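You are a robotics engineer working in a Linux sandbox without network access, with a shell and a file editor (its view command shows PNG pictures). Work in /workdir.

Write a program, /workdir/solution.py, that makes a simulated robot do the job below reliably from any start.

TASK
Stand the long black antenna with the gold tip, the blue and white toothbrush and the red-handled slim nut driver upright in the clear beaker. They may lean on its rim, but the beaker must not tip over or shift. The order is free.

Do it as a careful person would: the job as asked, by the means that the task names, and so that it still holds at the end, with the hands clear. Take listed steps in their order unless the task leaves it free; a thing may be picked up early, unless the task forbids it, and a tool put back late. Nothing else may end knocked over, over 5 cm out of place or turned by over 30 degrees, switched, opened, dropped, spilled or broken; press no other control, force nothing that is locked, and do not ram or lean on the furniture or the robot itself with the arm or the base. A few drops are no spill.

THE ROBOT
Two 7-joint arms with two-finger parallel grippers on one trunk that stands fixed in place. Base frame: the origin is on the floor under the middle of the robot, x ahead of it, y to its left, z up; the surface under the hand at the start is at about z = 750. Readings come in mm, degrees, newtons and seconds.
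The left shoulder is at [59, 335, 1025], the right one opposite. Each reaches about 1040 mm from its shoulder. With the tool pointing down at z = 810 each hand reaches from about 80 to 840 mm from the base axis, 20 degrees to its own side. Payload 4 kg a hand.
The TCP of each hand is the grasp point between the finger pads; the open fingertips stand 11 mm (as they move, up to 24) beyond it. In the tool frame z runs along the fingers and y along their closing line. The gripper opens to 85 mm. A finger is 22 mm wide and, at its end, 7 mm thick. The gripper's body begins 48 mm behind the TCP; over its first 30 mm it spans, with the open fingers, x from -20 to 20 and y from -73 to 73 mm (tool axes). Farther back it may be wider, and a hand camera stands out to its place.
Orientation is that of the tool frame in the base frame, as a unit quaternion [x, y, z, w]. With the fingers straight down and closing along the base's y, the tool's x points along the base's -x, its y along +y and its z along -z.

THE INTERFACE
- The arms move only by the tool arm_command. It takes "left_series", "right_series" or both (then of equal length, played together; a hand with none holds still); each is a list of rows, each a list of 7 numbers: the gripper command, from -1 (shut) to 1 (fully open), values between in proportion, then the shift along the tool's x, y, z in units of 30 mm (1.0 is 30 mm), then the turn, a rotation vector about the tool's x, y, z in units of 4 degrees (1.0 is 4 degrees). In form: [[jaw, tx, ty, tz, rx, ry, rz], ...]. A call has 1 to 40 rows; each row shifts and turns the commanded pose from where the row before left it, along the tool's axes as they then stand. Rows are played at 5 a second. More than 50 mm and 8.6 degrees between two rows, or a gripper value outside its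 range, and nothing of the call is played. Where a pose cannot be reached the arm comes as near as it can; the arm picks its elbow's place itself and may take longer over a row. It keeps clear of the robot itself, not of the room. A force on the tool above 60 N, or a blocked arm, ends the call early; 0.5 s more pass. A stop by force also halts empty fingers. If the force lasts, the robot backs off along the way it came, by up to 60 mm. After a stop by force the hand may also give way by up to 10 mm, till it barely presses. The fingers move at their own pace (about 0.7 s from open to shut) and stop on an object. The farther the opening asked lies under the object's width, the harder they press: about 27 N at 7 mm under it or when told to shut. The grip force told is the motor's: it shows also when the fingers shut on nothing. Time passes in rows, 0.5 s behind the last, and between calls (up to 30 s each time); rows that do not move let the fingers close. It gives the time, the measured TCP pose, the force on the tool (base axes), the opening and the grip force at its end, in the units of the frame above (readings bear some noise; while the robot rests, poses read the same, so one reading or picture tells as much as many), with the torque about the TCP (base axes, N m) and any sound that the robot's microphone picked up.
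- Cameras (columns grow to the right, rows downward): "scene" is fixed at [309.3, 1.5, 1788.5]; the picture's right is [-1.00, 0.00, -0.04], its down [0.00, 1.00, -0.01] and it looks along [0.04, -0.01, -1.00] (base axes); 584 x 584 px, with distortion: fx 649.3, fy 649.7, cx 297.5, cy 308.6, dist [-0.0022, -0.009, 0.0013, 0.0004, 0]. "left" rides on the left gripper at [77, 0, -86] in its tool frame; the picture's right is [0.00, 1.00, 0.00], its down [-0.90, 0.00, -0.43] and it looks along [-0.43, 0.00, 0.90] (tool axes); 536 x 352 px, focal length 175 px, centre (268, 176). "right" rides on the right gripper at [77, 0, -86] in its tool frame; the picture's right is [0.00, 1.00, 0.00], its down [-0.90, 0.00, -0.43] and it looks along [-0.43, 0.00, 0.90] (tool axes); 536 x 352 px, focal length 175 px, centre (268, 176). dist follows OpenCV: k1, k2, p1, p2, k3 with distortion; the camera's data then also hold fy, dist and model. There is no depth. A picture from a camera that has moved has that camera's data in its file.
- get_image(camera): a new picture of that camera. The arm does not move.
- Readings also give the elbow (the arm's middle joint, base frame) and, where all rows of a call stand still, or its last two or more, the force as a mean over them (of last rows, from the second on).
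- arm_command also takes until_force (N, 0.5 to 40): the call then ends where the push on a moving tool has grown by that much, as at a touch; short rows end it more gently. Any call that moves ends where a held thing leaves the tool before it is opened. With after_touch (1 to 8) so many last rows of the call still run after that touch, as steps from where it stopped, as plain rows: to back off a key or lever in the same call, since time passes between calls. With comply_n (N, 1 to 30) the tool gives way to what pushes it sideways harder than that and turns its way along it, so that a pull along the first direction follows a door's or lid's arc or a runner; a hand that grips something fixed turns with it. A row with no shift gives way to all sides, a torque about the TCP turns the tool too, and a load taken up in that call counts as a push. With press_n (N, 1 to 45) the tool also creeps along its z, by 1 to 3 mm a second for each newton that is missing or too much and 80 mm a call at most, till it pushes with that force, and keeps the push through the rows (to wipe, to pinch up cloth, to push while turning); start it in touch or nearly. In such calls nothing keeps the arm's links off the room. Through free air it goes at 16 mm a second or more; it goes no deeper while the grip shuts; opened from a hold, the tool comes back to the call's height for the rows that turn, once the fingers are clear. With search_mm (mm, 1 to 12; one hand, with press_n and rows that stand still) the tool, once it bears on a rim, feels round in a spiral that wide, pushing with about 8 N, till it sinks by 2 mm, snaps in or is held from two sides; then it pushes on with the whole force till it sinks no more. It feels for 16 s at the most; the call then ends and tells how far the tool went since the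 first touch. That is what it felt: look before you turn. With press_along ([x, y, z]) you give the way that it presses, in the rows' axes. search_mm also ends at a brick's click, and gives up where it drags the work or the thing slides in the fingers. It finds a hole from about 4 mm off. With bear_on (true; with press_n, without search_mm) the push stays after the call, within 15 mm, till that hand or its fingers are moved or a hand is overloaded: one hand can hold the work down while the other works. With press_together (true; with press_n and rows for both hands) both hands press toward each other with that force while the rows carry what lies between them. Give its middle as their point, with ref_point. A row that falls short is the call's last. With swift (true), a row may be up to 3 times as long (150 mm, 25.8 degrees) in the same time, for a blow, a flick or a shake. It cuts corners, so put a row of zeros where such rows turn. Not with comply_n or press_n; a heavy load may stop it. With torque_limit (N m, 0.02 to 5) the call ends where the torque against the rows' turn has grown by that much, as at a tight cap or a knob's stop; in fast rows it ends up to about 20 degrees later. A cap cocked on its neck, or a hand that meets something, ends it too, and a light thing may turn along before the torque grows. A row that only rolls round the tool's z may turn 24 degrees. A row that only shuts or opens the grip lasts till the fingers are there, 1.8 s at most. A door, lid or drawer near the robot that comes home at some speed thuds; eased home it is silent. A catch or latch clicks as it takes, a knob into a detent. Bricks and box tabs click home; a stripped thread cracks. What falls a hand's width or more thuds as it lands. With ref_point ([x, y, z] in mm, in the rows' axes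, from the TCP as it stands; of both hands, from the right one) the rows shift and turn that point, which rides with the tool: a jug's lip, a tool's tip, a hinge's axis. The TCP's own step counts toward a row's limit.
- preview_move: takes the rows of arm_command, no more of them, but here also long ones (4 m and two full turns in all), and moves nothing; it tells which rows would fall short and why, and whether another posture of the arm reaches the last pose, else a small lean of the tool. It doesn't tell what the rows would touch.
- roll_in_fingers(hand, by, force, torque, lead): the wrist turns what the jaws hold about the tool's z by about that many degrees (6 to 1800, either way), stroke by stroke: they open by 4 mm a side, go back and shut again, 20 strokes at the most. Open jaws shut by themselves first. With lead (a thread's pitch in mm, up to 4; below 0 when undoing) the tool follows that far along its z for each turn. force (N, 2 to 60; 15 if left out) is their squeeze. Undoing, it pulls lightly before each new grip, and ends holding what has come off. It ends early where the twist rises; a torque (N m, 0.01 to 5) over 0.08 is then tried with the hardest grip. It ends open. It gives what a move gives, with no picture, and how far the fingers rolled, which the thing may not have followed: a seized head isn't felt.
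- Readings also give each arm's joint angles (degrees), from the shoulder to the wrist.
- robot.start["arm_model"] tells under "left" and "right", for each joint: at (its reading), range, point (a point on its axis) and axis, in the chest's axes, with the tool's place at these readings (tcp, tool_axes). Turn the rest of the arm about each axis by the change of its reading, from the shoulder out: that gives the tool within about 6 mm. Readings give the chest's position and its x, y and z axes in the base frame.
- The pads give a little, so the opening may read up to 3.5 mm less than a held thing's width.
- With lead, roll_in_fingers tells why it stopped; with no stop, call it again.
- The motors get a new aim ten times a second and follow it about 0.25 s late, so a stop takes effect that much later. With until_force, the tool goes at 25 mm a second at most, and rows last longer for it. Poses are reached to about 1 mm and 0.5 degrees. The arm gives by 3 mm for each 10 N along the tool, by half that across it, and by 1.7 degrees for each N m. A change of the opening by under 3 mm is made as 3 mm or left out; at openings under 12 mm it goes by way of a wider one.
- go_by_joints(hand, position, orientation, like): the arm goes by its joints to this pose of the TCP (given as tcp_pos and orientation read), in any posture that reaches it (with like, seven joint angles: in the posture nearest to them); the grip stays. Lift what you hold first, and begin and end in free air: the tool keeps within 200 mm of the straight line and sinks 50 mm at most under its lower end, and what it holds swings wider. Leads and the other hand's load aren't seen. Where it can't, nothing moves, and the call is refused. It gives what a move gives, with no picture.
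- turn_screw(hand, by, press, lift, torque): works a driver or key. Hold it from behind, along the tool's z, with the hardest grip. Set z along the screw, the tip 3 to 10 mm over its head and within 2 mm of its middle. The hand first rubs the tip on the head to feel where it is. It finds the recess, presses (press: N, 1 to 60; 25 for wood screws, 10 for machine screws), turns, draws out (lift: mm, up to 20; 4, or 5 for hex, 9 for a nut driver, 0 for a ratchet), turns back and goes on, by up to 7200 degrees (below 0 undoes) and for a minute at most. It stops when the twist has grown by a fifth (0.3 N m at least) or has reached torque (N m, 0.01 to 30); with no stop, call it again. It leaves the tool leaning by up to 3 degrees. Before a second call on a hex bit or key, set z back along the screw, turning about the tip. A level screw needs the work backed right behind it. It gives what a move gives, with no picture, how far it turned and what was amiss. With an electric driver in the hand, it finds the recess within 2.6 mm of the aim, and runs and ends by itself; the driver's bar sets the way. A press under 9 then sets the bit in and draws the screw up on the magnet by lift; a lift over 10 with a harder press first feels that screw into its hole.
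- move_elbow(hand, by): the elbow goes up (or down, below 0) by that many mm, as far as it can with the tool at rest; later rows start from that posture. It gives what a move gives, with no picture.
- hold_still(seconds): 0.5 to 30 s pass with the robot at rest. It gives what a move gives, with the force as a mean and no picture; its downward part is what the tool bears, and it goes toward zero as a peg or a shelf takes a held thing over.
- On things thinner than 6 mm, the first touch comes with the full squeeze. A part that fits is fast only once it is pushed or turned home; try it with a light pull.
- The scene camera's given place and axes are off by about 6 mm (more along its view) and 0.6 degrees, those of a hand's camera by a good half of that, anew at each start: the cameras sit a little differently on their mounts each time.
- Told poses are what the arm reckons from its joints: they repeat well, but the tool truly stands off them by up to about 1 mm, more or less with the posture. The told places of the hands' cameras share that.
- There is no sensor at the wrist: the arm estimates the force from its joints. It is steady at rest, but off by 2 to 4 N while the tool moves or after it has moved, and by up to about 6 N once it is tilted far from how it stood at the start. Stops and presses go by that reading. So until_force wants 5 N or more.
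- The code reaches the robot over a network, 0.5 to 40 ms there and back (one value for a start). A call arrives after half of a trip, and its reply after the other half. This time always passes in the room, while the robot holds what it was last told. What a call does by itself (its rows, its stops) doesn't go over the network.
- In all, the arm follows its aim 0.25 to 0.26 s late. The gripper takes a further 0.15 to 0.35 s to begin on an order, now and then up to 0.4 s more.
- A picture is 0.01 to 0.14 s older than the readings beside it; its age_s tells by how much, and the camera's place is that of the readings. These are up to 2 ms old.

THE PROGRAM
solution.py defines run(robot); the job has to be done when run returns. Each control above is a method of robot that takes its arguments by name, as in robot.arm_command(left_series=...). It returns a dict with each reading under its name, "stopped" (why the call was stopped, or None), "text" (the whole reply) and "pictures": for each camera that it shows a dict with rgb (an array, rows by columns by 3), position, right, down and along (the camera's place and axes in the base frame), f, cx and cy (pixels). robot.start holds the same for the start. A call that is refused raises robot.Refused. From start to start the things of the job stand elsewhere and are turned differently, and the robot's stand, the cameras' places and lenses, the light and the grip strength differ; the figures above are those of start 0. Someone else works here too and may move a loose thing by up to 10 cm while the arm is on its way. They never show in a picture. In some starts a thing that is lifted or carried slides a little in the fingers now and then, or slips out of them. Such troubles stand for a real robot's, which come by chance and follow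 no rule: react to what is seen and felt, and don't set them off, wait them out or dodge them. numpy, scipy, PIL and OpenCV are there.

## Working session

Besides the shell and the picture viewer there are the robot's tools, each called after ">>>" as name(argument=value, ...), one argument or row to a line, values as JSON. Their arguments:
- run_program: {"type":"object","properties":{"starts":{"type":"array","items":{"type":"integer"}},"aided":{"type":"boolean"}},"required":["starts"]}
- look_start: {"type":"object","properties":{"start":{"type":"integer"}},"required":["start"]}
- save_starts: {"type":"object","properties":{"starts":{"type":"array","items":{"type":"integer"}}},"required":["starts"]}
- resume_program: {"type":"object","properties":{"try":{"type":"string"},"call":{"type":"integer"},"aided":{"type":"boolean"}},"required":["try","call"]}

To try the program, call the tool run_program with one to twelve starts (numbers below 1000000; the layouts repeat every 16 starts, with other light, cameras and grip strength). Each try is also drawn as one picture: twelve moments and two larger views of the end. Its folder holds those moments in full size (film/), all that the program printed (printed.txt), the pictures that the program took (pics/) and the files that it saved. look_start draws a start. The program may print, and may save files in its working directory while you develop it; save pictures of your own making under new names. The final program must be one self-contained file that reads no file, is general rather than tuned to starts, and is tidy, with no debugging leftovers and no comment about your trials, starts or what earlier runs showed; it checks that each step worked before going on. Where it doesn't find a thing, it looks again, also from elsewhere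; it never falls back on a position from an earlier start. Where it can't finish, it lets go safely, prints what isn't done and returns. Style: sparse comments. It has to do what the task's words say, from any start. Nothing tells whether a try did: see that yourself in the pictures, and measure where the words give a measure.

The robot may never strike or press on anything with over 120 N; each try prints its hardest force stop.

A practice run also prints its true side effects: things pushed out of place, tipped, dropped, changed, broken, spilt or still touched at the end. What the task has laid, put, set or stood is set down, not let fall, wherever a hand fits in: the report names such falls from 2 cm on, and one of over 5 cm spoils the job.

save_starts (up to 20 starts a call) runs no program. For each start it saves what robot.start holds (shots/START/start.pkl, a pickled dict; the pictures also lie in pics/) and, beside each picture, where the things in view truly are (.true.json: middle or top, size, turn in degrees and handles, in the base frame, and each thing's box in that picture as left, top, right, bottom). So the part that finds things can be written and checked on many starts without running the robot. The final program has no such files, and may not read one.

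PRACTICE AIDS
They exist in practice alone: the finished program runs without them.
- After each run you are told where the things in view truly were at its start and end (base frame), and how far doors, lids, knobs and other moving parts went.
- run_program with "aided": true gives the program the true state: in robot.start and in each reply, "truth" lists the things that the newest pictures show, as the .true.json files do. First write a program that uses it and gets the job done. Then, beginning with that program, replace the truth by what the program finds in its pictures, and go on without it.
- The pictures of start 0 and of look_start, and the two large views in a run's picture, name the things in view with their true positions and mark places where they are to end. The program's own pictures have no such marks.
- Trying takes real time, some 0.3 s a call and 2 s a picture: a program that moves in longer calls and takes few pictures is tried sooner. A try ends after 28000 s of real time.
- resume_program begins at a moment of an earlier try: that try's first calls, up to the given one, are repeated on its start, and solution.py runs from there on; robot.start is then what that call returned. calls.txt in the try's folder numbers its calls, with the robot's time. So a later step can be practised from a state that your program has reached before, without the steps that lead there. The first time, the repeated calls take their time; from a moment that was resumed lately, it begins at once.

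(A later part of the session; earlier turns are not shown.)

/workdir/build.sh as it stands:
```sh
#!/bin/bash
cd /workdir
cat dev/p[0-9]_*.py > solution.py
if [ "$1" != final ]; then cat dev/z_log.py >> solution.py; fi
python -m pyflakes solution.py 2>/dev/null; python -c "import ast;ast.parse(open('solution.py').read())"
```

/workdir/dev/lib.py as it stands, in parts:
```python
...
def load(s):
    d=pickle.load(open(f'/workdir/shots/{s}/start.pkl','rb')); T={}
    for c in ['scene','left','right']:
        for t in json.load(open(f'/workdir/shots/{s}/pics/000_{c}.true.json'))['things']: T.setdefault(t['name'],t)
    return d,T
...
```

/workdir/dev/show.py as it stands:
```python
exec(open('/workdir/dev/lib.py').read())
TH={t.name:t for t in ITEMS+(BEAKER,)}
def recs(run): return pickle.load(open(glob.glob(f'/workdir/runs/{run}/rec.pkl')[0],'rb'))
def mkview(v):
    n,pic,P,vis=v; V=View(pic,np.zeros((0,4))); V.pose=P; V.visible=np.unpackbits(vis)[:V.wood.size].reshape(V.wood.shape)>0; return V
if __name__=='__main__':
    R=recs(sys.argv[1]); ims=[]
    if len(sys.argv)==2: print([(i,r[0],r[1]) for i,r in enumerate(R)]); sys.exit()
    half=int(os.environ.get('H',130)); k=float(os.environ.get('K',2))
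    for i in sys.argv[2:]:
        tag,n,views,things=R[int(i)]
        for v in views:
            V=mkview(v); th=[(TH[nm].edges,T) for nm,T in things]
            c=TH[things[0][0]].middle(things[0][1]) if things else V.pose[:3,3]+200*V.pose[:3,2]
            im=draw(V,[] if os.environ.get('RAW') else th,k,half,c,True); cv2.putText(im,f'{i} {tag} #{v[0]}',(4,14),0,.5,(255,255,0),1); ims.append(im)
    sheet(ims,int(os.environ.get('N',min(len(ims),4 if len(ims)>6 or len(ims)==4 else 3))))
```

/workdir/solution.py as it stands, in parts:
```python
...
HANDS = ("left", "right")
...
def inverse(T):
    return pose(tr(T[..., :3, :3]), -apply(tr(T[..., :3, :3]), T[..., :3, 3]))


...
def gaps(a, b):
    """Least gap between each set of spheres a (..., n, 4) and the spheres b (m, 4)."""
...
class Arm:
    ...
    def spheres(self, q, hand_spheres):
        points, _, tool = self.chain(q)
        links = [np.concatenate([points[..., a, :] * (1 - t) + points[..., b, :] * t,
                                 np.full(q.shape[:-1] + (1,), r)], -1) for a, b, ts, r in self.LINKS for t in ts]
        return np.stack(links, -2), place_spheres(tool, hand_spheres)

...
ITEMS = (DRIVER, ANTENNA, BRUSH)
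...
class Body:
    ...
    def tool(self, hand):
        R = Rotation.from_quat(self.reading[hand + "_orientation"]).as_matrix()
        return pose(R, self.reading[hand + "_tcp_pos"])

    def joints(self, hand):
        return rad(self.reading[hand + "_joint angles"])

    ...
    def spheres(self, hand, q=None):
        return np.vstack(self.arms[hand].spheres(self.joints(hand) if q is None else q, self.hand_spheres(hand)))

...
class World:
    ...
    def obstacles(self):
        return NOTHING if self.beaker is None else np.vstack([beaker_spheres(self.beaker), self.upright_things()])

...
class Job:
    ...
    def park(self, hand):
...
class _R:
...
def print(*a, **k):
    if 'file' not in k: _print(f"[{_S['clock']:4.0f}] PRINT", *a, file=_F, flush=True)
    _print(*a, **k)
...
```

View /workdir/runs/017_start209/film.png

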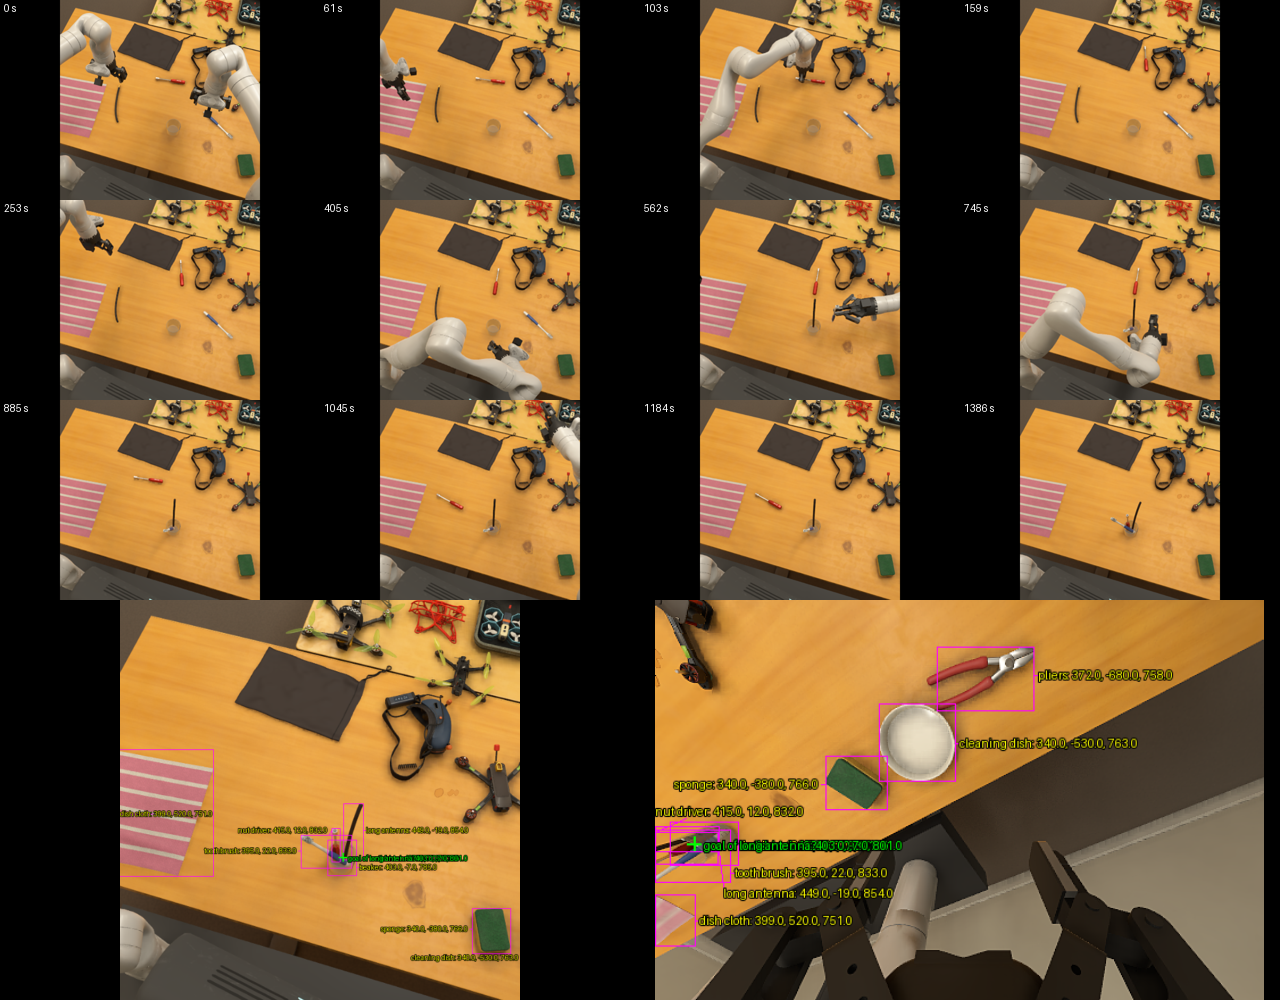

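```bash
cd /workdir && tail -32 runs/017_start209/log.txt | sed -E 's/ \([0-9.]+s (#[0-9]+)\)/ \1/' | grep -v "check_hold True" | cut -c1-165 | tail -26; N=$(python dev/show.py 017_start209 | grep -o "([0-9]*, 'survey'" | tail -1 | tr -dc 0-9); H=90 K=2.2 N=2 python dev/show.py 017_start209 $N; cp pics/a.png pics/b.png; H=120 K=1.65 N=2 python dev/show.py 017_start206 18;  python -c "
import cv2,numpy as np
a=cv2.imread('pics/b.png');b=cv2.imread('pics/a.png');cv2.imwrite('pics/a.png',np.hstack([a,b]))"
```

```text
      IN antenna foot[15.   0.8  3.6] lean9.8@31 mid[445.1  -5.8 854.9] 
      IN toothbrush foot[ 20.2 -14.3   4.9] lean36.4@154 mid[383.1  -5.4 831.4]  lost=[] #634
[1266] check_beaker beaker [413.6 -15.8]  #634
[1266] insertion near=False 7.7 foot[-1.2 13.7  6.3] lean2.0@95 #634
[1300] fit_beaker check_hold [415.8 -16.4] q0.43 #649
[1300] fit_held nut driver wide=False q0.54 0.09 d[-3.2  0.   4.2] r[ 0.   0.2 -0. ] mid[427.9  95.9 931.1] foot[428.5  93.8 853.1] lean1.6@105  #649
[1300] insertion near=True 7.0 foot[-1.2 13.7  6.3] lean2.0@95 #649
[1302] fit_beaker check_hold [415.4 -16.6] q0.43 #651
[1302] fit_held nut driver wide=False q0.39 0.38 d[0.4 0.  0.6] r[-0. -1.  0.] mid[412.3   2.4 919.1] foot[412.   -1.2 841.2] lean2.7@86  #651
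[1306] fit_beaker check_hold [415.5 -16.4] q0.45 #653
[1306] fit_held nut driver wide=False q0.34 0.31 d[0.5 0.  1. ] r[ 0. -2. -0.] mid[412.2   1.4 877.3] foot[411.6  -3.7 799.5] lean3.8@84  #653
[1313] lower True foot[-1.  14.3  3.8] lean1.9@95 want foot[-1.2 13.7  6.3] lean2.0@95 F[-1.1, -0.7, 2.2] #656
[1369] fit_beaker check_beaker [413.5 -15.8] q0.52 #681
[1369] fit_standing nut driver global=True q0.29 mid[413.5  -1.1 831.2] foot[-2.  14.   3.2] lean1.5@22  #681
[1369] presence nut driver True 0.54 q0.29 #681
[1369] fit_standing antenna global=True q0.67 mid[445.9  -6.3 854.8] foot[15.1  0.6  3.6] lean10.0@29  #681
[1369] presence antenna True 0.92 q0.67 #681
[1369] fit_standing toothbrush global=True q0.45 mid[390.6 -16.1 846.6] foot[-4.9  8.   3.7] lean12.1@-156  #681
[1369] presence toothbrush True 0.70 q0.45 #681
[1369] check_contents 
      IN nut driver foot[-1.5 13.8  3.1] lean1.2@26 mid[413.5  -1.3 831.1] 
      IN antenna foot[15.1  0.6  3.6] lean10.0@29 mid[445.9  -6.3 854.8] 
      IN toothbrush foot[-4.9  8.   3.7] lean12.1@-156 mid[390.6 -16.1 846.6]  lost=[] #681
[1369] check_beaker beaker [413.6 -15.8]  #681
[1386] PRINT All three stand in the beaker.
[1386] end calls 688 cpu 197
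```

View /workdir/pics/a.png

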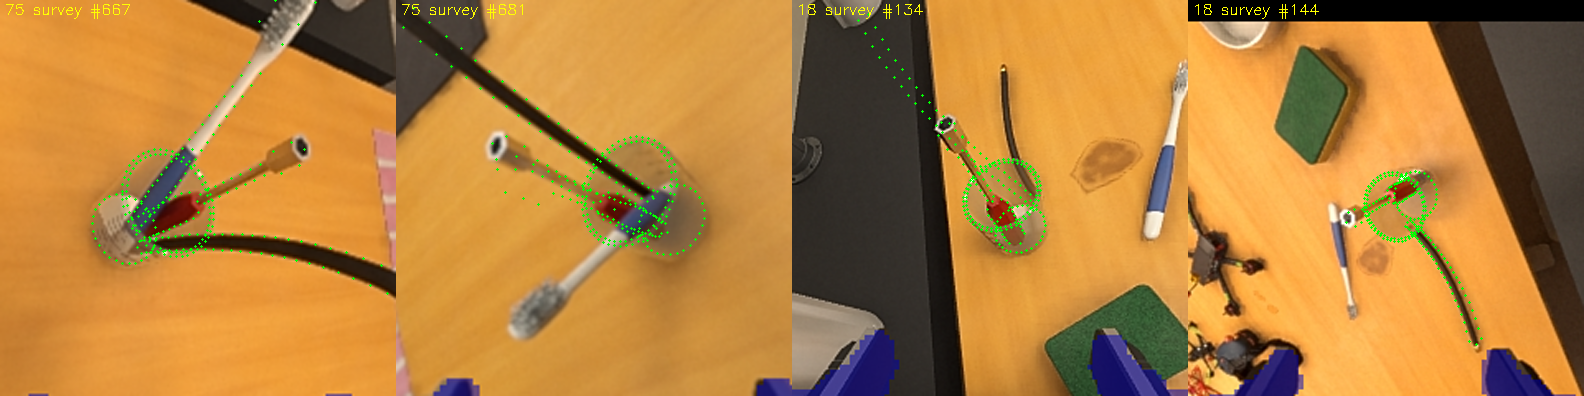

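```bash
cd /workdir && tail -9 runs/017_start209/calls.txt | tr '\n' ';'; cat > /tmp/sl.py <<'E'
import re,glob
for f in sorted(glob.glob('/workdir/runs/01[35-9]_*/log.txt')+glob.glob('/workdir/runs/0[2-9]*/log.txt')):
    seq=[];plan=None;cur=None
    for l in open(f):
        m=re.match(r'\[ *(\d+)\] (.*)',l)
        if not m: continue
        t,s=int(m[1]),m[2]
        if (m:=re.match(r"plan (nut|ant|too)\S* ?\S* ?(None|\(\S+ '(.)\S+ (\d+), (-?\d+))",s)): plan=m[3] and m[3]+m[4]
        if (m:=re.match(r'pick (nut|ant|too).* True',s)) and plan: cur=[m[1][0]+plan,t]; seq.append(cur)
        if 'not in the fingers' in s and cur: cur[0]+=f'!{t-cur[1]}'
    if any('!' in c[0] for c in seq): print(f[14:-8],' '.join(c[0] for c in seq))
E
python /tmp/sl.py; python - <<'E'
__name__='x'
exec(open('/workdir/dev/show.py').read())
th=dict(recs('017_start209')[75][3])
import pickle
d,_=load(1)
open('/workdir/dev/exp6.py','w').write(f'''
_TH={ {k:np.round(v,4).tolist() for k,v in th.items()} }
_AM={d["arm_model"]!r}
def run(robot):
    R=_R(robot); R.start=dict(robot.start); print(sorted(R.start)[:6], "arm_model" in R.start); R.start.setdefault("arm_model",_AM)
    j=Job(R); w=j.world; w.beaker=np.array(_TH["beaker"])
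    w.standing={{i:inverse(w.beaker)@np.array(_TH[i.name]) for i in ITEMS}}
    for h in HANDS: print(h,np.degrees(j.body.joints(h)),j.body.tool(h)[:3,3],"parked",np.degrees(w.parked[h]))
    globals()["_WATCH"]=True
    f=j.body.follow
    def g(h,route,check):
        print("route",h,[np.degrees(q) for q in route])
        def c():
            b=j.body; print("  at",np.degrees(b.joints(h)),b.tool(h)[:3,3],"gap",gaps(b.spheres(h),w.obstacles()).round(0))
        return f(h,route,c)
    j.body.follow=g
    for h in HANDS: j.park(h)
''')
E
./build.sh; cat dev/exp6.py >> solution.py
```

```text
680 1369.4 s arm_command;681 1369.4 s get_image;682 1374.9 s go_by_joints;683 1376.8 s go_by_joints;684 1378.6 s go_by_joints;685 1380.6 s go_by_joints;686 1382.4 s go_by_joints;687 1384.2 s go_by_joints;688 1386.0 s go_by_joints;013_start11 nr104 al115 tl125!40 tl138
013_start4 nl118 al115!104 tr125
013_start7 nl118 al115!3 al115 tl108
015_start104 nl118 al115 tl138!3 tl125
015_start110 nl118 al115!3 al115 tl125
016_start123 nl118!2 nr118!10 nr104 al115 tl125
017_start206 nl118 al115!9 tl125!4 tl138
017_start207 nl118!3 nl104 al115 tl125
017_start209 nl118!12 nl104!4 al115 tr125 nl104!1 nr118!14 nl118!1 nl118!8 nl118!3 nl118
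017_start211 nl118 al115 tr125!4 tl125!3 tr138!10 tl138
017_start213 nl118 al115!7 al115 tl125!7 tl138
017_start214 nl118!3 nr118!2 nl104 al115 tl125!13 tl138!62 tl108!15 tl138
```

>>> resume_program(
  try="017_start209",
  call=681,
  aided=true,
)

```text
start 209: the program ran to its end; ended at 1383 s after 14 calls; force stops 0; side effects: none; picture: runs/018_start209/film.png
truly, at the start (base frame, mm): toothbrush middle [503.0, -220.0, 758.0], turned -120.0 degrees; beaker middle [413.0, -16.0, 785.0], turned 115.0 degrees; nut driver middle [673.0, 69.0, 759.0], turned 97.0 degrees; long antenna middle [471.0, 285.0, 755.0], turned 9.0 degrees; front right bare motor middle [612.0, -284.0, 771.0], turned to -0.0 degrees (shut 0.0, open 360.0); dish cloth middle [399.0, 520.0, 751.0], its own corners [[533.0, 681.0, 751.0], [239.0, 654.0, 752.0], [262.0, 361.0, 751.0], [560.0, 384.0, 752.0]], 100% lying open; third head strap link middle [670.0, -89.0, 762.0], turned to -0.0 degrees (shut -60.0, open 60.0); second head strap link middle [683.0, -118.0, 762.0], turned to -0.0 degrees (shut -60.0, open 60.0); sponge middle [340.0, -380.0, 766.0]; fourth head strap link middle [691.0, -63.0, 762.0], turned to -0.0 degrees (shut -60.0, open 60.0); first head strap link middle [709.0, -134.0, 762.0], turned to -0.0 degrees (shut -60.0, open 60.0); spiral cable wrap middle [708.0, -102.0, 756.0], turned 112.0 degrees; fifth head strap link middle [726.0, -57.0, 762.0], turned to -0.0 degrees (shut -60.0, open 60.0); rear right bare motor middle [754.0, -237.0, 771.0], turned to -0.0 degrees (shut 0.0, open 360.0)
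truly, at the end (base frame, mm): toothbrush middle [401.0, 11.0, 833.0], turned 105.0 degrees; beaker middle [413.0, -16.0, 785.0], turned 115.0 degrees; nut driver middle [425.0, 3.0, 832.0], turned 19.0 degrees; long antenna middle [459.0, -4.0, 854.0], turned -153.0 degrees; cleaning dish middle [340.0, -530.0, 763.0], turned -180.0 degrees; pliers middle [372.0, -680.0, 758.0], turned -100.0 degrees; dish cloth middle [399.0, 520.0, 751.0], its own corners [[533.0, 681.0, 751.0], [239.0, 654.0, 752.0], [262.0, 361.0, 751.0], [560.0, 384.0, 752.0]], 100% lying open; sponge middle [340.0, -380.0, 766.0]
truly, parts that move: front right bare motor turns from 0 (shut) to 360 (open) degrees: -0 at the start, -0 to -0 on the way, -0 at the end; third head strap link turns from -60 (shut) to 60 (open) degrees: -0 at the start, -0 to -0 on the way, -0 at the end; second head strap link turns from -60 (shut) to 60 (open) degrees: -0 at the start, -0 to -0 on the way, -0 at the end; fourth head strap link turns from -60 (shut) to 60 (open) degrees: -0 at the start, -0 to -0 on the way, -0 at the end; first head strap link turns from -60 (shut) to 60 (open) degrees: -0 at the start, -0 to -0 on the way, -0 at the end; fifth head strap link turns from -60 (shut) to 60 (open) degrees: -0 at the start, -0 to -0 on the way, -0 at the end; rear right bare motor turns from 0 (shut) to 360 (open) degrees: -0 at the start, -0 to -0 on the way, -0 at the end; sixth head strap link turns from -60 (shut) to 60 (open) degrees: -0 at the start, -0 to -0 on the way, -0 at the end
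['arm_model', 'chest axes', 'chest position', 'clock', 'left_elbow', 'left_finger_force'] True
left [ 70.3  34.9 -24.4 104.9  54.7  77.  -91. ] [282.6 -26.2 925.6] parked [-108.5   21.8  -80.8   97.4   21.9   79.7   -5.7]
right [-108.8   19.6  -78.4   97.7   19.5   78.7   -2.8] [ 284.9 -590.  1055. ] parked [-109.3   21.7  -81.5   97.7   21.8   79.7   -5.6]
route left [array([ 55.8,  36.1, -31.9, 101.7,  48. ,  79. , -82.4]), array([-108.5,   21.8,  -80.8,   97.4,   21.9,   79.7,   -5.7])]
  at [ 56.4  35.9 -31.2 101.7  47.8  78.6 -82. ] [301.4  10.5 914. ] gap 70.0
  at [ 30.6  32.9 -36.8 101.   42.5  77.7 -68.2] [377.5 103.7 927.6] gap 32.0
  at [  0.9  31.3 -48.6 100.5  39.6  79.  -56.9] [421.  211.5 947.6] gap 129.0
  at [-23.9  27.6 -52.4  99.3  33.2  78.3 -42.2] [432.  323.  971.7] gap 234.0
  at [-51.7  24.6 -60.4  98.9  28.6  78.1 -29. ] [408.9 429.6 998.9] gap 351.0
  at [-79.7  22.  -68.6  98.2  23.7  78.2 -15.5] [ 358.6  520.7 1026.4] gap 446.0
  at [-107.6   19.9  -77.7   97.3   19.7   79.1   -3.2] [ 287.1  590.6 1055.1] gap 448.0
```

```bash
cd /workdir && ./build.sh; grep -E "MOVED|STOP" runs/018_start209/log.txt | cut -c1-150; sed -n '657,681p' runs/017_start209/calls.txt | awk '{printf "%s:%s ", $1, substr($4,1,3)}'; echo; grep -E "^\[1(2[0-9][0-9]|3[01][0-9])\]|IN tooth" runs/017_start209/log.txt | grep -E "tooth|lower|insertion|STOP" | tail -12 | cut -c1-150; grep "IN tooth" runs/017_start209/log.txt | cut -c1-90
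```

```text
[1373]   MOVED nut driver ([413.0, -2.0, 831.0], 1) -> [425.0, 3.0, 832.0] # 3 go_by_joints left
[1373]   MOVED toothbrush ([384.0, -9.0, 833.0], 1) -> [400.0, 11.0, 833.0] # 3 go_by_joints left
657:arm 658:arm 659:go_ 660:go_ 661:go_ 662:go_ 663:go_ 664:go_ 665:go_ 666:go_ 667:get 668:go_ 669:go_ 670:go_ 671:go_ 672:go_ 673:go_ 674:go_ 675:go_ 676:go_ 677:go_ 678:go_ 679:go_ 680:arm 681:get 
      IN toothbrush foot[10.1 -4.2  4.5] lean27.5@160 mid[383.   -5.2 838.8]  lost=['nut driver'] (2.8s #583)
[1215] insertion near=False 11.1 foot[ 2.4 13.5  6.3] lean2.0@80 (0.2s #608)
[1233] insertion near=True 11.1 foot[ 2.4 13.5  6.3] lean2.0@80 (0.2s #616)
[1240]   STOP 620 arm_command stopped in row 9 (left hand): the force on the tool changed by as much as w | None
[1240] lower False foot[ 2.4 15.1 71.7] lean1.7@74 want foot[ 2.4 13.5  6.3] lean2.0@80 F[-0.5, -0.2, 1.1] (0.1s #620)
[1266] fit_standing toothbrush global=True q0.45 mid[383.1  -5.6 831.8] foot[ 19.3 -14.8   4.9] lean35.9@153  (0.7s #634)
[1266] presence toothbrush True 0.71 q0.46 (0.0s #634)
      IN toothbrush foot[ 20.2 -14.3   4.9] lean36.4@154 mid[383.1  -5.4 831.4]  lost=[] (2.1s #634)
[1266] insertion near=False 7.7 foot[-1.2 13.7  6.3] lean2.0@95 (0.2s #634)
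[1300] insertion near=True 7.0 foot[-1.2 13.7  6.3] lean2.0@95 (0.2s #649)
[1313] lower True foot[-1.  14.3  3.8] lean1.9@95 want foot[-1.2 13.7  6.3] lean2.0@95 F[-1.1, -0.7, 2.2] (0.2s #656)
      IN toothbrush foot[-4.9  8.   3.7] lean12.1@-156 mid[390.6 -16.1 846.6]  lost=[] (3.4s #681)
      IN toothbrush foot[ 8.1 -5.7  4.4] lean26.5@155 mid[382.5  -4.4 839.4]  lost=['nut d
      IN toothbrush foot[10.5 -2.1  4.5] lean27.6@160 mid[381.7  -3.9 838.6]  lost=['nut d
      IN toothbrush foot[13.8 -9.7  4.8] lean34.2@148 mid[381.9   3.  833.3]  lost=['nut d
      IN toothbrush foot[ 9.9 -3.   4.4] lean26.8@159 mid[382.9  -3.5 839.2]  lost=['nut d
      IN toothbrush foot[10.1 -3.5  4.5] lean27.1@158 mid[383.1  -3.2 839.1]  lost=['nut d
      IN toothbrush foot[10.1 -4.2  4.5] lean27.5@160 mid[383.   -5.2 838.8]  lost=['nut d
      IN toothbrush foot[ 20.2 -14.3   4.9] lean36.4@154 mid[383.1  -5.4 831.4]  lost=[] (
      IN toothbrush foot[-4.9  8.   3.7] lean12.1@-156 mid[390.6 -16.1 846.6]  lost=[] (3.
```

```bash
cd /workdir && wc -l dev/p[0-9]_*.py && cat dev/p1_kin.py dev/p2_models.py
```

```text
  222 dev/p1_kin.py
  113 dev/p2_models.py
  321 dev/p3_vision.py
  214 dev/p4_motion.py
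  315 dev/p5_plan.py
  449 dev/p6_job.py
 1634 total
"""Stands a nut driver, a toothbrush and an antenna in a clear beaker. Units: mm, radians, base frame."""
import copy
from collections import namedtuple

import cv2
import numpy as np
from scipy.sparse.csgraph import dijkstra
from scipy.spatial.transform import Rotation

TABLE = 750.0
EX, EY, UP = np.eye(3)
HANDS = ("left", "right")
OTHER = {"left": "right", "right": "left"}
NOTHING = np.zeros((0, 4))
rad = np.radians
norm = np.linalg.norm


# ---------------------------------------------------------------- geometry

def unit(v):
    v = np.asarray(v, float)
    return v / np.maximum(norm(v, axis=-1, keepdims=True), 1e-9)


def dot(a, b):
    return np.sum(a * b, axis=-1)


def rot(vec):
    vec = np.asarray(vec, float)
    return Rotation.from_rotvec(vec.reshape(-1, 3)).as_matrix().reshape(vec.shape + (3,))


def turn(axis, angle):
    return rot(np.asarray(angle, float)[..., None] * axis)


def rotvec(R):
    return Rotation.from_matrix(R.reshape(-1, 3, 3)).as_rotvec().reshape(R.shape[:-1])


def tr(R):
    return np.swapaxes(R, -1, -2)


def apply(R, v):
    return (R @ np.asarray(v, float)[..., None])[..., 0]


def heading(angle):
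    angle = np.asarray(angle, float)
    return np.stack([np.cos(angle), np.sin(angle), 0 * angle], -1)


def pose(R, p):
    p = np.asarray(p, float)
    T = np.zeros(np.broadcast_shapes(R.shape[:-2], p.shape[:-1]) + (4, 4))
    T[..., :3, :3], T[..., :3, 3], T[..., 3, 3] = R, p, 1
    return T


def inverse(T):
    return pose(tr(T[..., :3, :3]), -apply(tr(T[..., :3, :3]), T[..., :3, 3]))


def place(T, points):
    return points @ tr(T[..., :3, :3]) + T[..., None, :3, 3]


def shifted(T, by):
    return pose(T[..., :3, :3], T[..., :3, 3] + by)


def between(A, B, t):
    t = np.asarray(t, float)[..., None]
    R = A[:3, :3] @ rot(t * rotvec(A[:3, :3].T @ B[:3, :3]))
    return pose(R, A[:3, 3] + t * (B[:3, 3] - A[:3, 3]))


def frame(z, x):
    z = unit(z)
    x = unit(x - z * dot(x, z)[..., None])
    x, z = np.broadcast_arrays(x, z)
    return np.stack([x, np.cross(z, x), z], -1)


def combos(*values):
    return [g.ravel() for g in np.meshgrid(*values, indexing="ij")]


def wrap(angle):
    return (angle + np.pi) % (2 * np.pi) - np.pi


def gaps(a, b):
    """Least gap between each set of spheres a (..., n, 4) and the spheres b (m, 4)."""
    if not len(b):
        return np.full(a.shape[:-2], 1e3)
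    flat = a.reshape((-1,) + a.shape[-2:])
    out = np.empty(len(flat))
    for i in range(0, len(flat), 256):
        c = flat[i:i + 256, :, :3]
        d2 = dot(c, c)[..., None] + dot(b[:, :3], b[:, :3]) - 2 * c @ b[:, :3].T
        out[i:i + 256] = ((np.sqrt(np.maximum(d2, 0)) - b[:, 3]).min(-1) - flat[i:i + 256, :, 3]).min(-1)
    return out.reshape(a.shape[:-2])


def in_line(rays, centres, radii):
    """Which of the unit rays (..., n, 3) pass through one of the spheres, whose centres are given from the eye."""
    edge = np.sqrt(np.maximum(1 - (radii / norm(centres, axis=-1)) ** 2, 0))
    return (rays @ tr(unit(centres)) > edge[..., None, :]).any(-1)


def place_spheres(T, spheres):
    centres = place(T, spheres[:, :3])
    return np.concatenate([centres, np.broadcast_to(spheres[:, 3:], centres.shape[:-1] + (1,))], -1)


# ---------------------------------------------------------------- the robot's shape and joints

def finger_swing(opening):
    return np.arccos((opening / 2 - 5.7) / 57.5) - np.arctan2(44, 37)


def fingertip(opening):
    return 57.5 * np.sin(finger_swing(opening) + np.arctan2(44, 37)) - 33.0


def gripper_spheres(opening):
    """The gripper as spheres in the tool frame; the first eight are the fingers' ends."""
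    a, tip, y = finger_swing(opening), fingertip(opening), opening / 2
    knuckle = np.array([30.6 + 31.5 * np.cos(a) + 3.8 * np.sin(a), -83.5 + 31.5 * np.sin(a) - 3.8 * np.cos(a)])
    pin = np.array([y + 25.5, tip - 51])
    ends = [(x, s * (y + 4), z, 6.5) for z in (tip - 6, tip - 17) for s in (1, -1) for x in (5, -5)]
    side = [(y + 6, tip - 29, 8), (y + 12, tip - 41, 10), (y + 3, tip - 50, 12)]
    side += [(*(pin + (knuckle - pin) * t), 10) for t in (0, 0.33, 0.67, 1)] + [(44, -80, 13)]
    links = [(x, s * v, z, r) for v, z, r in side for s in (1, -1) for x in (6, -6)]
    body = [(0, 18, -66, 22), (0, -18, -66, 22), (0, 20, -90, 26), (0, -20, -90, 26), (0, 0, -122, 44)]
    boxes = [(-44, v, z, 18) for v in (11, -11) for z in (-98, -114)] + [(81, 0, -102, 23), (52, 0, -118, 12)]
    wrist = [(58, v, -156, 28) for v in (25, -25)]
    return np.array(ends + links + body + boxes + wrist, float)


class Arm:
    LINKS = [(1, 3, np.linspace(0.15, 1, 7), 58), (3, 5, np.linspace(0.2, 1, 5), 56), (5, 6, [0.3, 0.6, 0.85], 48)]

    def __init__(self, start, hand):
        model = start["arm_model"][hand]
        chest = pose(np.array(start["chest axes"]).T, start["chest position"])
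        self.at, self.range = rad(model["at"]), rad(model["range"])
        self.axis = unit(np.array(model["axis"]) @ chest[:3, :3].T)
        self.point = place(chest, np.array(model["point"]))
        axes = np.array(model["tool_axes"])
        self.tool = chest @ pose(frame(axes[2], axes[0]), model["tcp"])
        points, axes, tool = self.chain(np.zeros(7))
        self.sign = np.sign(dot(axes, np.array([UP, EY] * 3 + [UP])))
        self.upright = tool[:3, :3]
        self.lengths = np.diff([points[1, 2], points[3, 2], points[5, 2], tool[2, 3]])
        self.side = np.sign(self.point[1, 1])

    def chain(self, q):
        R, t = np.broadcast_to(np.eye(3), q.shape[:-1] + (3, 3)), np.zeros(q.shape[:-1] + (3,))
        points, axes = [], []
        for i in range(7):
            points.append(R @ self.point[i] + t)
            axes.append(R @ self.axis[i])
            R = R @ turn(self.axis[i], q[..., i] - self.at[i])
            t = points[-1] - R @ self.point[i]
        return np.stack(points, -2), np.stack(axes, -2), pose(R, t) @ self.tool

    def fk(self, q):
        return self.chain(q)[2]

    def spheres(self, q, hand_spheres):
        points, _, tool = self.chain(q)
        links = [np.concatenate([points[..., a, :] * (1 - t) + points[..., b, :] * t,
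                                 np.full(q.shape[:-1] + (1,), r)], -1) for a, b, ts, r in self.LINKS for t in ts]
        return np.stack(links, -2), place_spheres(tool, hand_spheres)

    def refine(self, q, T, steps=4):
        """The joints nearest to q that reach T, and how far they miss it."""
        for step in range(steps + 1):
            points, axes, tool = self.chain(q)
            error = np.concatenate([T[..., :3, 3] - tool[..., :3, 3],
                                    300 * rotvec(T[..., :3, :3] @ tr(tool[..., :3, :3]))], -1)
            if step == steps:
                return q, norm(error, axis=-1)
            J = tr(np.concatenate([np.cross(axes, tool[..., None, :3, 3] - points), 300 * axes], -1))
            dq = apply(tr(J), np.linalg.solve(J @ tr(J) + 100 * np.eye(6), error[..., None])[..., 0])
            q = q + dq / np.maximum(1, np.abs(dq).max(-1, keepdims=True) / 0.4)

    def postures(self, T):
        """Rough joints (n, k, 7) for poses (n, 4, 4), over elbow swivels and both wrist flips."""
        upper, fore, hand = self.lengths
        swivel, flip = combos(rad(np.arange(-75, 76, 15)), [1, -1])
        reach = (T[:, :3, 3] - hand * T[:, :3, 2] - self.point[1])[:, None]
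        span = np.clip(norm(reach, axis=-1, keepdims=True), 150, upper + fore - 0.01)
        along = unit(reach)
        lift = unit(UP - along * along[..., 2:])
        out = lift * np.cos(swivel)[:, None] + np.cross(along, lift) * np.sin(swivel)[:, None]
        a = (upper ** 2 - fore ** 2 + span ** 2) / (2 * span)
        elbow = a * along + np.sqrt(upper ** 2 - a ** 2) * out
        q1, q2 = np.arctan2(elbow[..., 1], elbow[..., 0]), np.arccos(elbow[..., 2] / upper)
        R = turn(UP, q1) @ turn(EY, q2)
        f = apply(tr(R), unit(span * along - elbow))
        q3, q4 = np.arctan2(f[..., 1], f[..., 0]), np.arccos(np.clip(f[..., 2], -1, 1))
        W = tr(R @ turn(UP, q3) @ turn(EY, q4)) @ T[:, None, :3, :3] @ self.upright.T
        q5 = np.arctan2(flip * W[..., 1, 2], flip * W[..., 0, 2])
        q6 = flip * np.arccos(np.clip(W[..., 2, 2], -1, 1))
        q7 = np.arctan2(flip * W[..., 2, 1], -flip * W[..., 2, 0])
        return np.stack([q1, q2, q3, q4, q5, q6, q7], -1) * self.sign

    def margin(self, q):
        return np.minimum(q - self.range[:, 0], self.range[:, 1] - q).min(-1)

    def strain(self, q):
        """Grows toward the joints' ends and a straight wrist, elbow or shoulder; infinite beyond them."""
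        room = np.degrees(np.concatenate([q - self.range[:, 0], self.range[:, 1] - q, q[..., [3]] - rad(8),
                                          np.abs(q[..., [1, 5]]) + rad(3)], -1))
        cost = (np.maximum(0, 1 - room / 28) ** 2).sum(-1) * 3 + 0.15 * q[..., 2] ** 2
        return np.where(room.min(-1) > 4, cost, np.inf)


# ---------------------------------------------------------------- the things' shapes

RED, BLUE, DARK, PALE, GLASS = range(5)
RIM_Z, FLOOR_Z = 70.0, 3.0
RIM_INNER, RIM_OUTER, FLOOR_RADIUS = 31.3, 34.0, 27.0
Marks = namedtuple("Marks", "rating evenness presence")


def outline(colour, centres, tangents, radii, sides, weight=1.0, depth=None):
    """Edge elements: centre, tangent, side (0 at an end), two radii, colour, weight, depth of the colour."""
    centres = np.atleast_2d(centres)
    n = len(centres)
    radii = np.broadcast_to(radii, (n, 2))
    depth = radii.min(1) if depth is None else np.full(n, depth)
    return np.vstack([np.column_stack([centres, np.broadcast_to(unit(tangents), (n, 3)), np.full(n, side), radii,
                                       np.full(n, colour), np.full(n, weight), depth]) for side in sides])


class Item:
    """A long thing. Its frame starts at the end that goes down; x runs along it, z is up while it lies."""

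    def __init__(self, name, colour, rest, profile, bands, holds, tilts, clear, lean, flatness=0.0,
                 curved=False, flat_foot=False):
        self.name, self.colour, self.rest, self.flatness, self.curved = name, colour, rest, flatness, curved
        self.holds, self.best_hold, self.tilts, self.clear = holds, holds[0], tilts, clear
        self.lean, self.flat_foot, self.profile = rad(lean), flat_foot, np.array(profile, float)
        self.length = self.profile[-1, 0]
        parts = []
        for band_colour, a, b, weight, ends in bands:
            s = np.linspace(a + 4, b - 4, max(2, int((b - a) / 7)))
            parts.append(outline(band_colour, self.centre(s), self.tangent(s), self.radii(s), (1, -1), weight))
            for s, way, kind in ((a, -1, ends[0]), (b, 1, ends[1])):
                r = self.radii(s - way * 5).min() if kind == "o" else 0.0
                if kind != "-":
                    parts.append(outline(band_colour, self.centre(s - way * r), way * self.tangent(s),
                                         (r, self.radii(s).min() - r if kind == "|" else 0), (0,), 2.5 * weight, 9))
        self.edges = np.vstack(parts)
        first = self.radii(5).min()
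        s = np.linspace(0.8 * first, self.length - 4, int(self.length / 6))
        self.spheres = np.column_stack([self.centre(s), self.radii(s).max(-1)])

    def centre(self, s):
        s = np.asarray(s, float)
        return np.stack([s] + [np.interp(s, self.profile[:, 0], self.profile[:, k]) for k in (1, 2)], -1)

    def tangent(self, s):
        s = np.clip(s, 10, self.length - 10)
        return unit((self.centre(s + 10) - self.centre(s - 10)) * (1, 1, 0))

    def radii(self, s):
        return np.stack([np.interp(s, self.profile[:, 0], self.profile[:, k]) for k in (3, 4)], -1)

    def width(self, s):
        return 2 * self.radii(s)[0]

    def lying(self, x, y, yaw, flipped=0):
        R = turn(UP, yaw) @ turn(EX, np.pi * flipped)
        return pose(R, np.stack(np.broadcast_arrays(x, y, TABLE + self.rest), -1) - R[..., 0] * self.length / 2)

    def middle(self, T):
        return place(T, self.centre([self.length / 2]))[..., 0, :]

    def apart(self, A, B):
        return norm(place(A, self.spheres[:, :3]) - place(B, self.spheres[:, :3]), axis=1).max()


# Profiles: place along the thing, offsets of its middle, half width, half height.
# Bands: colour, from, to, weight, and whether each end is round, a flat border or not drawn.
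DRIVER = Item("nut driver", RED, 8.7,
              [(0, 0, 0, 7.5, 7), (4, 0, 0, 9.5, 9), (64, 0, 0, 9.5, 9), (75, 0, 0, 5.5, 5.5), (76, 0, 0, 3, 3),
               (135, 0, 0, 3, 3), (139, 0, 0, 5.7, 5.7), (156, 0, 0, 5.7, 5.7)],
              [(RED, 0, 75, 1, "o|"), (PALE, 76, 135, 0.4, "--"), (PALE, 137, 156, 0.4, "-o")],
              holds=(118, 104), tilts=(0, 12, 24), clear=Marks(0.45, 0.2, 0.28), lean=2, flat_foot=True)
ANTENNA = Item("antenna", DARK, 4.5,
               [(s, y, 0, 4.5, 4.5) for s, y in ((0, 0), (44, -0.4), (77, -0.2), (110, 2.2), (132, 5.1), (154, 9.2),
                                                 (176, 15.8), (191, 22), (206, 30.5))],
               [(DARK, 12, 206, 1, "|o")],
               holds=(115, 103), tilts=(0,), clear=Marks(0.5, 0.3, 0.5), lean=10, curved=True)
BRUSH = Item("toothbrush", BLUE, 4.5,
             [(0, 0, 0, 5, 3.5), (8, 0, 0, 6.5, 4.3), (40, 0, 0, 7.4, 4.5), (75, 0, 0, 7, 4.3), (95, 0, 0, 5.3, 3.6),
              (125, 0, 0, 4, 3), (152, 0, 0, 3.6, 2.6), (160, 0, 0, 5, 2.6), (163, 0, 5, 6, 7), (190, 0, 5, 5.5, 7)],
             [(PALE, 0, 23, 0.5, "o-"), (BLUE, 23, 95, 1, "||"), (PALE, 95, 158, 0.5, "--"),
              (PALE, 163, 190, 0.3, "-o")],
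             holds=(125, 108, 138), tilts=(0,), clear=Marks(0.36, 0.12, 0.31), lean=18, flatness=0.5)
ITEMS = (DRIVER, ANTENNA, BRUSH)


class Beaker:
    name, clear = "beaker", Marks(0.35, 0.03, None)

    def __init__(self):
        ring, floor = heading(rad(np.arange(0, 360, 7.5))), heading(rad(np.arange(0, 360, 12)))
        self.edges = np.vstack([
            outline(GLASS, ring * 32.7 + UP * (RIM_Z - 0.7), np.cross(UP, ring), 1.3, (1, -1), 0.7),
            outline(GLASS, floor * FLOOR_RADIUS + UP * FLOOR_Z, np.cross(floor, UP), 0.0, (1,), 1, 20)])

    def middle(self, T):
        return T[..., :3, 3] + 45 * UP


def fingertip_edges():
    corners = np.array([(8.2, 51, 6), (8.2, 51, 9.8), (8.2, 43, 9.8), (-11, 43, 9.8), (-11, 43, -22)])
    parts = []
    for side in (1, -1):
        line = corners * (1, side, 1)
        for a, b, n in zip(line, line[1:], (2, 4, 7, 8)):
            parts.append(outline(DARK, np.linspace(a, b, n + 2)[1:-1], b - a, 0.0, (-side,), 1, 5))
    return np.vstack(parts)


BEAKER, FINGERTIP_EDGES = Beaker(), fingertip_edges()
```

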